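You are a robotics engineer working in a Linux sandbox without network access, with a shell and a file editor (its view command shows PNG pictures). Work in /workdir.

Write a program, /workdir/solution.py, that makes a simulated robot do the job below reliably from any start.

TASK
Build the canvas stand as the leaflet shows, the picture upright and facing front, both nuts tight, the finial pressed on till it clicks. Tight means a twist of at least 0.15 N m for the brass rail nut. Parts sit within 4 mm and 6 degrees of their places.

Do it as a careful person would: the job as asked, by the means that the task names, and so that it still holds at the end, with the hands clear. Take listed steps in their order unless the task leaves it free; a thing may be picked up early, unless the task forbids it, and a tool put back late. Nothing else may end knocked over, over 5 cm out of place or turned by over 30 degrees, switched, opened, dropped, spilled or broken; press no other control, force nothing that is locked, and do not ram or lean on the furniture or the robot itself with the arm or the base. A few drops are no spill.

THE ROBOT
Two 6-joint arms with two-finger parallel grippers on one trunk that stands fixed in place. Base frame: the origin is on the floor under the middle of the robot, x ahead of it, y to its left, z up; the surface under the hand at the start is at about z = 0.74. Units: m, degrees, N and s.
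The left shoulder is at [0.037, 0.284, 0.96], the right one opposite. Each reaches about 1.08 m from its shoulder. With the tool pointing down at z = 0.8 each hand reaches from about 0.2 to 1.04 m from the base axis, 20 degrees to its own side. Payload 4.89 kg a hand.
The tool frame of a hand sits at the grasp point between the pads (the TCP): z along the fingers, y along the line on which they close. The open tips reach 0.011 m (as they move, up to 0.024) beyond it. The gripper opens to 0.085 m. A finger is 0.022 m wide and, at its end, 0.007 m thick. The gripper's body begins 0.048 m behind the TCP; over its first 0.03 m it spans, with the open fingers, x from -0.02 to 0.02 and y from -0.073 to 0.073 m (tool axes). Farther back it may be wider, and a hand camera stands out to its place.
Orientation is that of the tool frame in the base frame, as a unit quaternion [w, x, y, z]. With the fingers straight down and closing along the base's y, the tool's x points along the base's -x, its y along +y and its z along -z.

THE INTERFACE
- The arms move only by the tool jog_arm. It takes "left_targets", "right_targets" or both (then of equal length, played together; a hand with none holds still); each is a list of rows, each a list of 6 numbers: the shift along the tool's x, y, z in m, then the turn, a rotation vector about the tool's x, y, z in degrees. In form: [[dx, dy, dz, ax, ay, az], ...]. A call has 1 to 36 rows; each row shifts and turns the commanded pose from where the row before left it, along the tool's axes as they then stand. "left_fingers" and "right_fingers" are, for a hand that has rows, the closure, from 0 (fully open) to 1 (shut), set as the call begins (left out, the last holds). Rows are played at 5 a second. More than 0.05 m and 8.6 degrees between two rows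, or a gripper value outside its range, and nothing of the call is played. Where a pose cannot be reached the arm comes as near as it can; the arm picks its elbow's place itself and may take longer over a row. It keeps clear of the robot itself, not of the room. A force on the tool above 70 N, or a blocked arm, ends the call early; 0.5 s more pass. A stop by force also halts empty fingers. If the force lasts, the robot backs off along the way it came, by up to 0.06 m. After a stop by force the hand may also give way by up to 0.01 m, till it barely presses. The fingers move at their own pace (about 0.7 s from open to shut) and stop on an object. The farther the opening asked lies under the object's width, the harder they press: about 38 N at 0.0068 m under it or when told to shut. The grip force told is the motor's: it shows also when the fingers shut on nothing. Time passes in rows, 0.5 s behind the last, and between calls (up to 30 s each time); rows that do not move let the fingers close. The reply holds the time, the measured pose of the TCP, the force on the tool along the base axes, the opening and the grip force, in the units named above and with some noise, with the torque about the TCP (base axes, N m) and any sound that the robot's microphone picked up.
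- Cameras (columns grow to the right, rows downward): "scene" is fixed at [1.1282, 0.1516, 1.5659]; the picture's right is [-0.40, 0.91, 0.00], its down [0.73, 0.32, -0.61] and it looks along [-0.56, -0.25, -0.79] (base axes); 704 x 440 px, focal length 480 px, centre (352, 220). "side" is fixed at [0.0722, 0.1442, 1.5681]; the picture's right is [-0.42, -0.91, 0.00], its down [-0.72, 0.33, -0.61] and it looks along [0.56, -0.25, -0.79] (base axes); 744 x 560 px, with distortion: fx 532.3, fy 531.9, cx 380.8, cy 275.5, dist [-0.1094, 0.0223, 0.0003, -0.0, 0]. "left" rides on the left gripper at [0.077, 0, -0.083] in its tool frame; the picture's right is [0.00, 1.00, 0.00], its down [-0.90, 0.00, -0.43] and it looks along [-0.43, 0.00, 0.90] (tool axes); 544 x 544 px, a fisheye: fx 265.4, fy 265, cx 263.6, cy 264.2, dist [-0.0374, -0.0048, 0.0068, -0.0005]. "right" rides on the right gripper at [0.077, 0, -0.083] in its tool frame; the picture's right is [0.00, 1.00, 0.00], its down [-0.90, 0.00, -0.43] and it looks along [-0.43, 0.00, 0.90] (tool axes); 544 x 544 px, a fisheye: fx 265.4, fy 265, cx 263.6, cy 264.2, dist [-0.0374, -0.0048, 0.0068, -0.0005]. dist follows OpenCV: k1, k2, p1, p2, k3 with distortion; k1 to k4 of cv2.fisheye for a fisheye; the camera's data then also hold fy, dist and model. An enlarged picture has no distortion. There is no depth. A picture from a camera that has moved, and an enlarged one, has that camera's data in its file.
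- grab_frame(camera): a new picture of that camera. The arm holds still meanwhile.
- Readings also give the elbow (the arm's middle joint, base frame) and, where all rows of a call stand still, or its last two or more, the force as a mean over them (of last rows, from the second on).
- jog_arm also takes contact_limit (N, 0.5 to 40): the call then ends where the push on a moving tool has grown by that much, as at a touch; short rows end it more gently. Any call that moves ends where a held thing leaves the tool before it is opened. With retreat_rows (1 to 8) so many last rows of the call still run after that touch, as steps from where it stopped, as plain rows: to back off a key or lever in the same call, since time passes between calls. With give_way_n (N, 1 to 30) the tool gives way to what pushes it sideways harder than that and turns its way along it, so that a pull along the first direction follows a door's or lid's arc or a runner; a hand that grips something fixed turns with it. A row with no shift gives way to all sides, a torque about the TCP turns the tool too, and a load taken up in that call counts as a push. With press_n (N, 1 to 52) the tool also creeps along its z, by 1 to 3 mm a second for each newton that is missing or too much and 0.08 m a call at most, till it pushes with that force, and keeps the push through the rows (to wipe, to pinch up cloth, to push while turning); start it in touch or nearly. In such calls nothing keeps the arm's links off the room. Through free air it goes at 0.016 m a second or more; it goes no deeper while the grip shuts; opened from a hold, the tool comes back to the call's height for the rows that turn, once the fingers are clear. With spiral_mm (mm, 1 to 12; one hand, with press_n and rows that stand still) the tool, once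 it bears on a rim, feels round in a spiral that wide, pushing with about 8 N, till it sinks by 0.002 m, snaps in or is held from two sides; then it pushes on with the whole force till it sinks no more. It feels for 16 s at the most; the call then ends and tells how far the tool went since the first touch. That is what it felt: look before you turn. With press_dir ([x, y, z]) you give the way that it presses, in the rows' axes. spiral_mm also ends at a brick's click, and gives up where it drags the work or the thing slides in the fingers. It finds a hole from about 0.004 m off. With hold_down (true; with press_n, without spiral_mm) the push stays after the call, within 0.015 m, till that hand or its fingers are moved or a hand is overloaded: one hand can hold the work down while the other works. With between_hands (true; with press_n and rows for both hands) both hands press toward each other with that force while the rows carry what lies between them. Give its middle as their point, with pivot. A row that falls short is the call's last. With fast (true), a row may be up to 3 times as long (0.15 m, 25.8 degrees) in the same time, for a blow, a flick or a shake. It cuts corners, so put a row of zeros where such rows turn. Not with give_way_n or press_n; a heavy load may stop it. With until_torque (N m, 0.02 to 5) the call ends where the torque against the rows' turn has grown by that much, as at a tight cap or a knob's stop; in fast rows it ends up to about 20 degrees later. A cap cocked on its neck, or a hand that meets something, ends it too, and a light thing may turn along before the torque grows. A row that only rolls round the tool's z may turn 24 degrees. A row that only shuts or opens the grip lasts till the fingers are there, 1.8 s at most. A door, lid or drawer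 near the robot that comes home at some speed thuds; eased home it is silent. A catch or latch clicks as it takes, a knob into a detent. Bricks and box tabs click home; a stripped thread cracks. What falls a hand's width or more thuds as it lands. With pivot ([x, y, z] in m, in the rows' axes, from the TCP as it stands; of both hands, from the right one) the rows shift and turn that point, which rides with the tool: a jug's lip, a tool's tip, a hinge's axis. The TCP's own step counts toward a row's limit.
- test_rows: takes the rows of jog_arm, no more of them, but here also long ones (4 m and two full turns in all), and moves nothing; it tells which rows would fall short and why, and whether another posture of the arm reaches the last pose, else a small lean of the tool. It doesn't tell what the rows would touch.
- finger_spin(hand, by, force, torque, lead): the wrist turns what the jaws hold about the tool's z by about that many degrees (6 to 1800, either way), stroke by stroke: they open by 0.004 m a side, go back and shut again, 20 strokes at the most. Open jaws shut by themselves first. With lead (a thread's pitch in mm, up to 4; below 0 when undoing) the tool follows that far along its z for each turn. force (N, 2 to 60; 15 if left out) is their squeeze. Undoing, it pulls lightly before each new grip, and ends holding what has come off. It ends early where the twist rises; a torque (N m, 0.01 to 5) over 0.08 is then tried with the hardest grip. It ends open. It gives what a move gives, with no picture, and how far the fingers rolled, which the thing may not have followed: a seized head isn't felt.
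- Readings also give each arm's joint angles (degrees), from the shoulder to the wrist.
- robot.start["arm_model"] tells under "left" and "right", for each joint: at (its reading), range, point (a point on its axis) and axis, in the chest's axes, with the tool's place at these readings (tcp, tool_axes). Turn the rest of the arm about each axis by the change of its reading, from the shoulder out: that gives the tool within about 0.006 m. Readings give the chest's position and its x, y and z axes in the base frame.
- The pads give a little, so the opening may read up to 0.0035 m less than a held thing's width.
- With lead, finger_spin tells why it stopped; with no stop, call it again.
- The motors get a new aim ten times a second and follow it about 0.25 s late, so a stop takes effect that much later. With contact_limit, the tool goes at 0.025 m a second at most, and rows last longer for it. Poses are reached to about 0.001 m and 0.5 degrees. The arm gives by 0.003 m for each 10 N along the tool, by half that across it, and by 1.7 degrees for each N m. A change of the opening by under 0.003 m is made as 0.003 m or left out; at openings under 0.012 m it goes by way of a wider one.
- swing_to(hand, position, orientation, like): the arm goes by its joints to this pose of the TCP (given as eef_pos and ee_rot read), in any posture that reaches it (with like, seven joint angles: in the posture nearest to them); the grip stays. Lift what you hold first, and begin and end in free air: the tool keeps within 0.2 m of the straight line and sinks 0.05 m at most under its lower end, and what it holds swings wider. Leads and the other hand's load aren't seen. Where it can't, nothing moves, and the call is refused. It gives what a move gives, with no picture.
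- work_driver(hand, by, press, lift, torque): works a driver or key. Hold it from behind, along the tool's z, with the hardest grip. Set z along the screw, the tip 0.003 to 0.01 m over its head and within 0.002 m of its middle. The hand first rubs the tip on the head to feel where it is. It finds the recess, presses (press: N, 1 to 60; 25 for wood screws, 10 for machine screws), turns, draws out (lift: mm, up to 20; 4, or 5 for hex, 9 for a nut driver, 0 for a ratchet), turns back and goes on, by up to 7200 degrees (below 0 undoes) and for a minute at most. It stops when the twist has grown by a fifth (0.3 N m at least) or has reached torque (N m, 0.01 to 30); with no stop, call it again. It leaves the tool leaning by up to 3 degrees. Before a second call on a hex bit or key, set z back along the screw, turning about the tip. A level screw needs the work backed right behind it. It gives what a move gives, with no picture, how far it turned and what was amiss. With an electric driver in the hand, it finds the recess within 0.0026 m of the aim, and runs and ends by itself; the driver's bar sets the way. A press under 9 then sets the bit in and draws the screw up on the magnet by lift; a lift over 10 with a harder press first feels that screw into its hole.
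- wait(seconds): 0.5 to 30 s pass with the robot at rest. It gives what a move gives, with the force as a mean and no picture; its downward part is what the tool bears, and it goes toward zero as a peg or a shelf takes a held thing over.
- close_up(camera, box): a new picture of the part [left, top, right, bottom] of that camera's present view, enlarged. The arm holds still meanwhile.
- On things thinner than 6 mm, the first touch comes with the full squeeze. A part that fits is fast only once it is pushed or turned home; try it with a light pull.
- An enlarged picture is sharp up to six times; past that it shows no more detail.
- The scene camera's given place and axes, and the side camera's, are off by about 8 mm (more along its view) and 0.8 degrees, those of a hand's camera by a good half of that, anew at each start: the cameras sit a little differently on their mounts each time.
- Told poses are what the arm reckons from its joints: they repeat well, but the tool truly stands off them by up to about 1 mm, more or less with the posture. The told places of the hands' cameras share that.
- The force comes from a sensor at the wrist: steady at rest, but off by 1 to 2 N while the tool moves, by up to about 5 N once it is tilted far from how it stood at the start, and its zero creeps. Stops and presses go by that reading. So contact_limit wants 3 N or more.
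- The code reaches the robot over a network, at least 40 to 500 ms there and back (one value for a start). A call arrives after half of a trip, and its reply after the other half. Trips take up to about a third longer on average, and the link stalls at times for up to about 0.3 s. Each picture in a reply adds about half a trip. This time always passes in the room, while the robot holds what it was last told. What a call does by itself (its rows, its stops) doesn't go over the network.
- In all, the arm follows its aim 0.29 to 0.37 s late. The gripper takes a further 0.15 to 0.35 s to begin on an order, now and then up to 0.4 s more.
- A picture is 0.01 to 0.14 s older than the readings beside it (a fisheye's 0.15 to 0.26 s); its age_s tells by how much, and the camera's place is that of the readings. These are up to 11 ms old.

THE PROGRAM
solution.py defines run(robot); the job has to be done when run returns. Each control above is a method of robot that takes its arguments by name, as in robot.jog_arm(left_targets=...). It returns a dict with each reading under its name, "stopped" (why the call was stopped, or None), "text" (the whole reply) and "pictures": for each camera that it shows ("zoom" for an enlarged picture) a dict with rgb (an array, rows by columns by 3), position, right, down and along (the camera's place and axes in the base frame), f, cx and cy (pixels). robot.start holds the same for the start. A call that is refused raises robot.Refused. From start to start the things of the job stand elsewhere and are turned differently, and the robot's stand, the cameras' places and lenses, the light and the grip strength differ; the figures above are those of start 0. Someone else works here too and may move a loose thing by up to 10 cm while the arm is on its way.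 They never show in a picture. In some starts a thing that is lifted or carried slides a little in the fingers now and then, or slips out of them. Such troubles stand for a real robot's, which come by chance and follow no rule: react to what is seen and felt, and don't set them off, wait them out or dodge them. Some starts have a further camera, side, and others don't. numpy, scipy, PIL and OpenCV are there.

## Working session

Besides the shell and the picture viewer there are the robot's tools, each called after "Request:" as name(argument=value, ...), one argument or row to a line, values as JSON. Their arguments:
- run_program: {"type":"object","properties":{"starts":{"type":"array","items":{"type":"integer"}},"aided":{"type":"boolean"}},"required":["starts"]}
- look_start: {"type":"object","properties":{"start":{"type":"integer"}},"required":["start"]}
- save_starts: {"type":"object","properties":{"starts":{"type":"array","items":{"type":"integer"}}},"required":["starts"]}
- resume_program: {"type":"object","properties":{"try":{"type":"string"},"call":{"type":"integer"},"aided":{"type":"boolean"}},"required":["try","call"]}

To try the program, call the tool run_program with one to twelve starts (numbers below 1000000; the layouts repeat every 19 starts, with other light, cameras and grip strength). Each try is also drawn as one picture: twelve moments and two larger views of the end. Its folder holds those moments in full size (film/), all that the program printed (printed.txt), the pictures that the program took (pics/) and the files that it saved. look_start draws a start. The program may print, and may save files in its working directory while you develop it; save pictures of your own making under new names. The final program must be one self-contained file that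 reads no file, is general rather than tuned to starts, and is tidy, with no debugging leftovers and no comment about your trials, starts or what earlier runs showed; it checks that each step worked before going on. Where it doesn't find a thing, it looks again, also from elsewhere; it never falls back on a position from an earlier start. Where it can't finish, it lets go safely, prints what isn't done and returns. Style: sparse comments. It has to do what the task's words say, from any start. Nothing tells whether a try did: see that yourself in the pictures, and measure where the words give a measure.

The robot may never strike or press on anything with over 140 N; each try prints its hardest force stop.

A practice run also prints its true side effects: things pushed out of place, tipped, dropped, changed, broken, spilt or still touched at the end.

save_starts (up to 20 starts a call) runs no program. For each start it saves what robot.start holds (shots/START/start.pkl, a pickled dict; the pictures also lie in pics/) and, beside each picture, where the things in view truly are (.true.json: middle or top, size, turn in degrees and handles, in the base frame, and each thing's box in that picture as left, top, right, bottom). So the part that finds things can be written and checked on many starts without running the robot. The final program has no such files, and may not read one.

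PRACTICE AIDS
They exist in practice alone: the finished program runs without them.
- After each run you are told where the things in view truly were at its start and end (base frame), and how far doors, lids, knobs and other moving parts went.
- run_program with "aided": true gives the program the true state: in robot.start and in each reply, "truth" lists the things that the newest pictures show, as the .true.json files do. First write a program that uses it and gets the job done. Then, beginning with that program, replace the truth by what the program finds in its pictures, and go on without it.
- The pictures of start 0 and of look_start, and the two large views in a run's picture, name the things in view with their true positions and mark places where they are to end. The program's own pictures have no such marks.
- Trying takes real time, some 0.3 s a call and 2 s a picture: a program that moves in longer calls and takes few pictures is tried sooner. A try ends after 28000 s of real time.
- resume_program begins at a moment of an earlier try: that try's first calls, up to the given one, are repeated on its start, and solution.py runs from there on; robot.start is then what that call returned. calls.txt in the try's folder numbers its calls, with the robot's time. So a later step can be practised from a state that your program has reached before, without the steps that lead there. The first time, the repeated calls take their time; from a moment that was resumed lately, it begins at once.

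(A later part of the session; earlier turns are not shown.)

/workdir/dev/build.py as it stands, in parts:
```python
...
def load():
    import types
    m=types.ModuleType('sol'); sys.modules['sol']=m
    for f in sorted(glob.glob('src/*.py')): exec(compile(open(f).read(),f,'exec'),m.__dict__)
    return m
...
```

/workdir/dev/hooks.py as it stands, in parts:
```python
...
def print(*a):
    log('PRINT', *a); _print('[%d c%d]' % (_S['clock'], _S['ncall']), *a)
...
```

```bash
cd /workdir && ls shots/0 shots/0/pics start0 start0/pics; python3 -c "
import json,glob
d=json.load(open(sorted(glob.glob('shots/0/pics/*scene*.true.json'))[0]))
for t in (d if isinstance(d,list) else d.get('things',d)): print(t)
" | cut -c1-330 | head -40
```

```text
shots/0:
pics
start.pkl

shots/0/pics:
000_left.json
000_left.png
000_left.true.json
000_right.json
000_right.png
000_right.true.json
000_scene.json
000_scene.png
000_scene.true.json
000_side.json
000_side.png
000_side.true.json

start0:
pics

start0/pics:
000_left.json
000_left.png
000_right.json
000_right.png
000_scene.json
000_scene.png
000_side.json
000_side.png
{'name': 'easel foot', 'centre': [0.594, -0.184, 0.767], 'size': [0.216, 0.18, 0.054], 'yaw': -178.0, 'tilt': 0, 'foot_top_z': [0.74, 0.794], 'box': [251, 160, 368, 264]}
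{'name': 'easel upright', 'centre': [0.741, -0.134, 0.747], 'size': [0.018, 0.014, 0.21], 'yaw': 175.0, 'tilt': 90, 'foot_top_z': [0.74, 0.754], 'box': [257, 250, 350, 301]}
{'name': 'ledge peg', 'centre': [0.665, -0.021, 0.758], 'size': [0.015, 0.015, 0.037], 'yaw': 99.0, 'tilt': 0, 'foot_top_z': [0.74, 0.777], 'box': [365, 254, 373, 267]}
{'name': 'easel upright', 'centre': [0.795, -0.171, 0.747], 'size': [0.018, 0.014, 0.21], 'yaw': -176.0, 'tilt': 90, 'foot_top_z': [0.74, 0.754], 'box': [222, 271, 323, 309]}
{'name': 'ledge peg', 'centre': [0.49, 0.024, 0.758], 'size': [0.015, 0.015, 0.037], 'yaw': 22.0, 'tilt': 0, 'foot_top_z': [0.74, 0.777], 'box': [415, 198, 423, 212]}
{'name': 'canvas ledge', 'centre': [0.406, -0.16, 0.751], 'size': [0.208, 0.057, 0.023], 'yaw': -90.0, 'tilt': 0, 'foot_top_z': [0.74, 0.763], 'box': [312, 133, 403, 181]}
{'name': 'easel top rail', 'centre': [0.915, -0.095, 0.747], 'size': [0.2, 0.028, 0.014], 'yaw': 84.0, 'tilt': 0, 'foot_top_z': [0.74, 0.754], 'box': [224, 324, 327, 396]}
{'name': 'easel mast', 'centre': [0.839, -0.168, 0.746], 'size': [0.022, 0.012, 0.298], 'yaw': 180.0, 'tilt': 90, 'foot_top_z': [0.74, 0.752], 'box': [194, 276, 335, 345]}
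{'name': 'little sunset canvas', 'centre': [0.31, -0.187, 0.838], 'size': [0.13, 0.016, 0.18], 'yaw': 65.0, 'tilt': 0, 'foot_top_z': [0.748, 0.928], 'box': [342, 52, 387, 143]}
{'name': 'canvas clamp', 'centre': [0.299, -0.039, 0.752], 'size': [0.052, 0.056, 0.025], 'yaw': -119.0, 'tilt': 0, 'foot_top_z': [0.74, 0.765], 'box': [404, 127, 437, 156]}
{'name': 'blue dipper pot', 'centre': [0.404, -0.01, 0.765], 'size': [0.045, 0.045, 0.05], 'yaw': -62.0, 'tilt': 0, 'foot_top_z': [0.74, 0.79], 'box': [407, 156, 430, 185]}
{'name': 'brass rail nut', 'centre': [0.626, -0.018, 0.747], 'size': [0.027, 0.027, 0.015], 'yaw': -102.0, 'tilt': 0, 'foot_top_z': [0.74, 0.755], 'box': [371, 241, 384, 254]}
{'name': 'brass rail nut', 'centre': [0.55, -0.034, 0.747], 'size': [0.027, 0.027, 0.015], 'yaw': 113.0, 'tilt': 0, 'foot_top_z': [0.74, 0.755], 'box': [378, 211, 391, 224]}
{'name': 'mast finial', 'centre': [0.47, -0.05, 0.752], 'size': [0.024, 0.024, 0.024], 'yaw': -63.0, 'tilt': 0, 'foot_top_z': [0.74, 0.764], 'box': [385, 183, 396, 196]}
{'name': 'leaflet', 'centre': [0.6, -0.39, 0.873], 'size': [0.42, 0.193, 0.265], 'yaw': -180.0, 'tilt': 0, 'foot_top_z': [0.74, 1.005], 'box': [97, 34, 309, 273]}
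{'name': 'slotted canvas block', 'centre': [0.31, -0.187, 0.756], 'size': [0.08, 0.07, 0.032], 'yaw': -115.0, 'tilt': 0, 'foot_top_z': [0.74, 0.772], 'box': [341, 115, 372, 145]}
```

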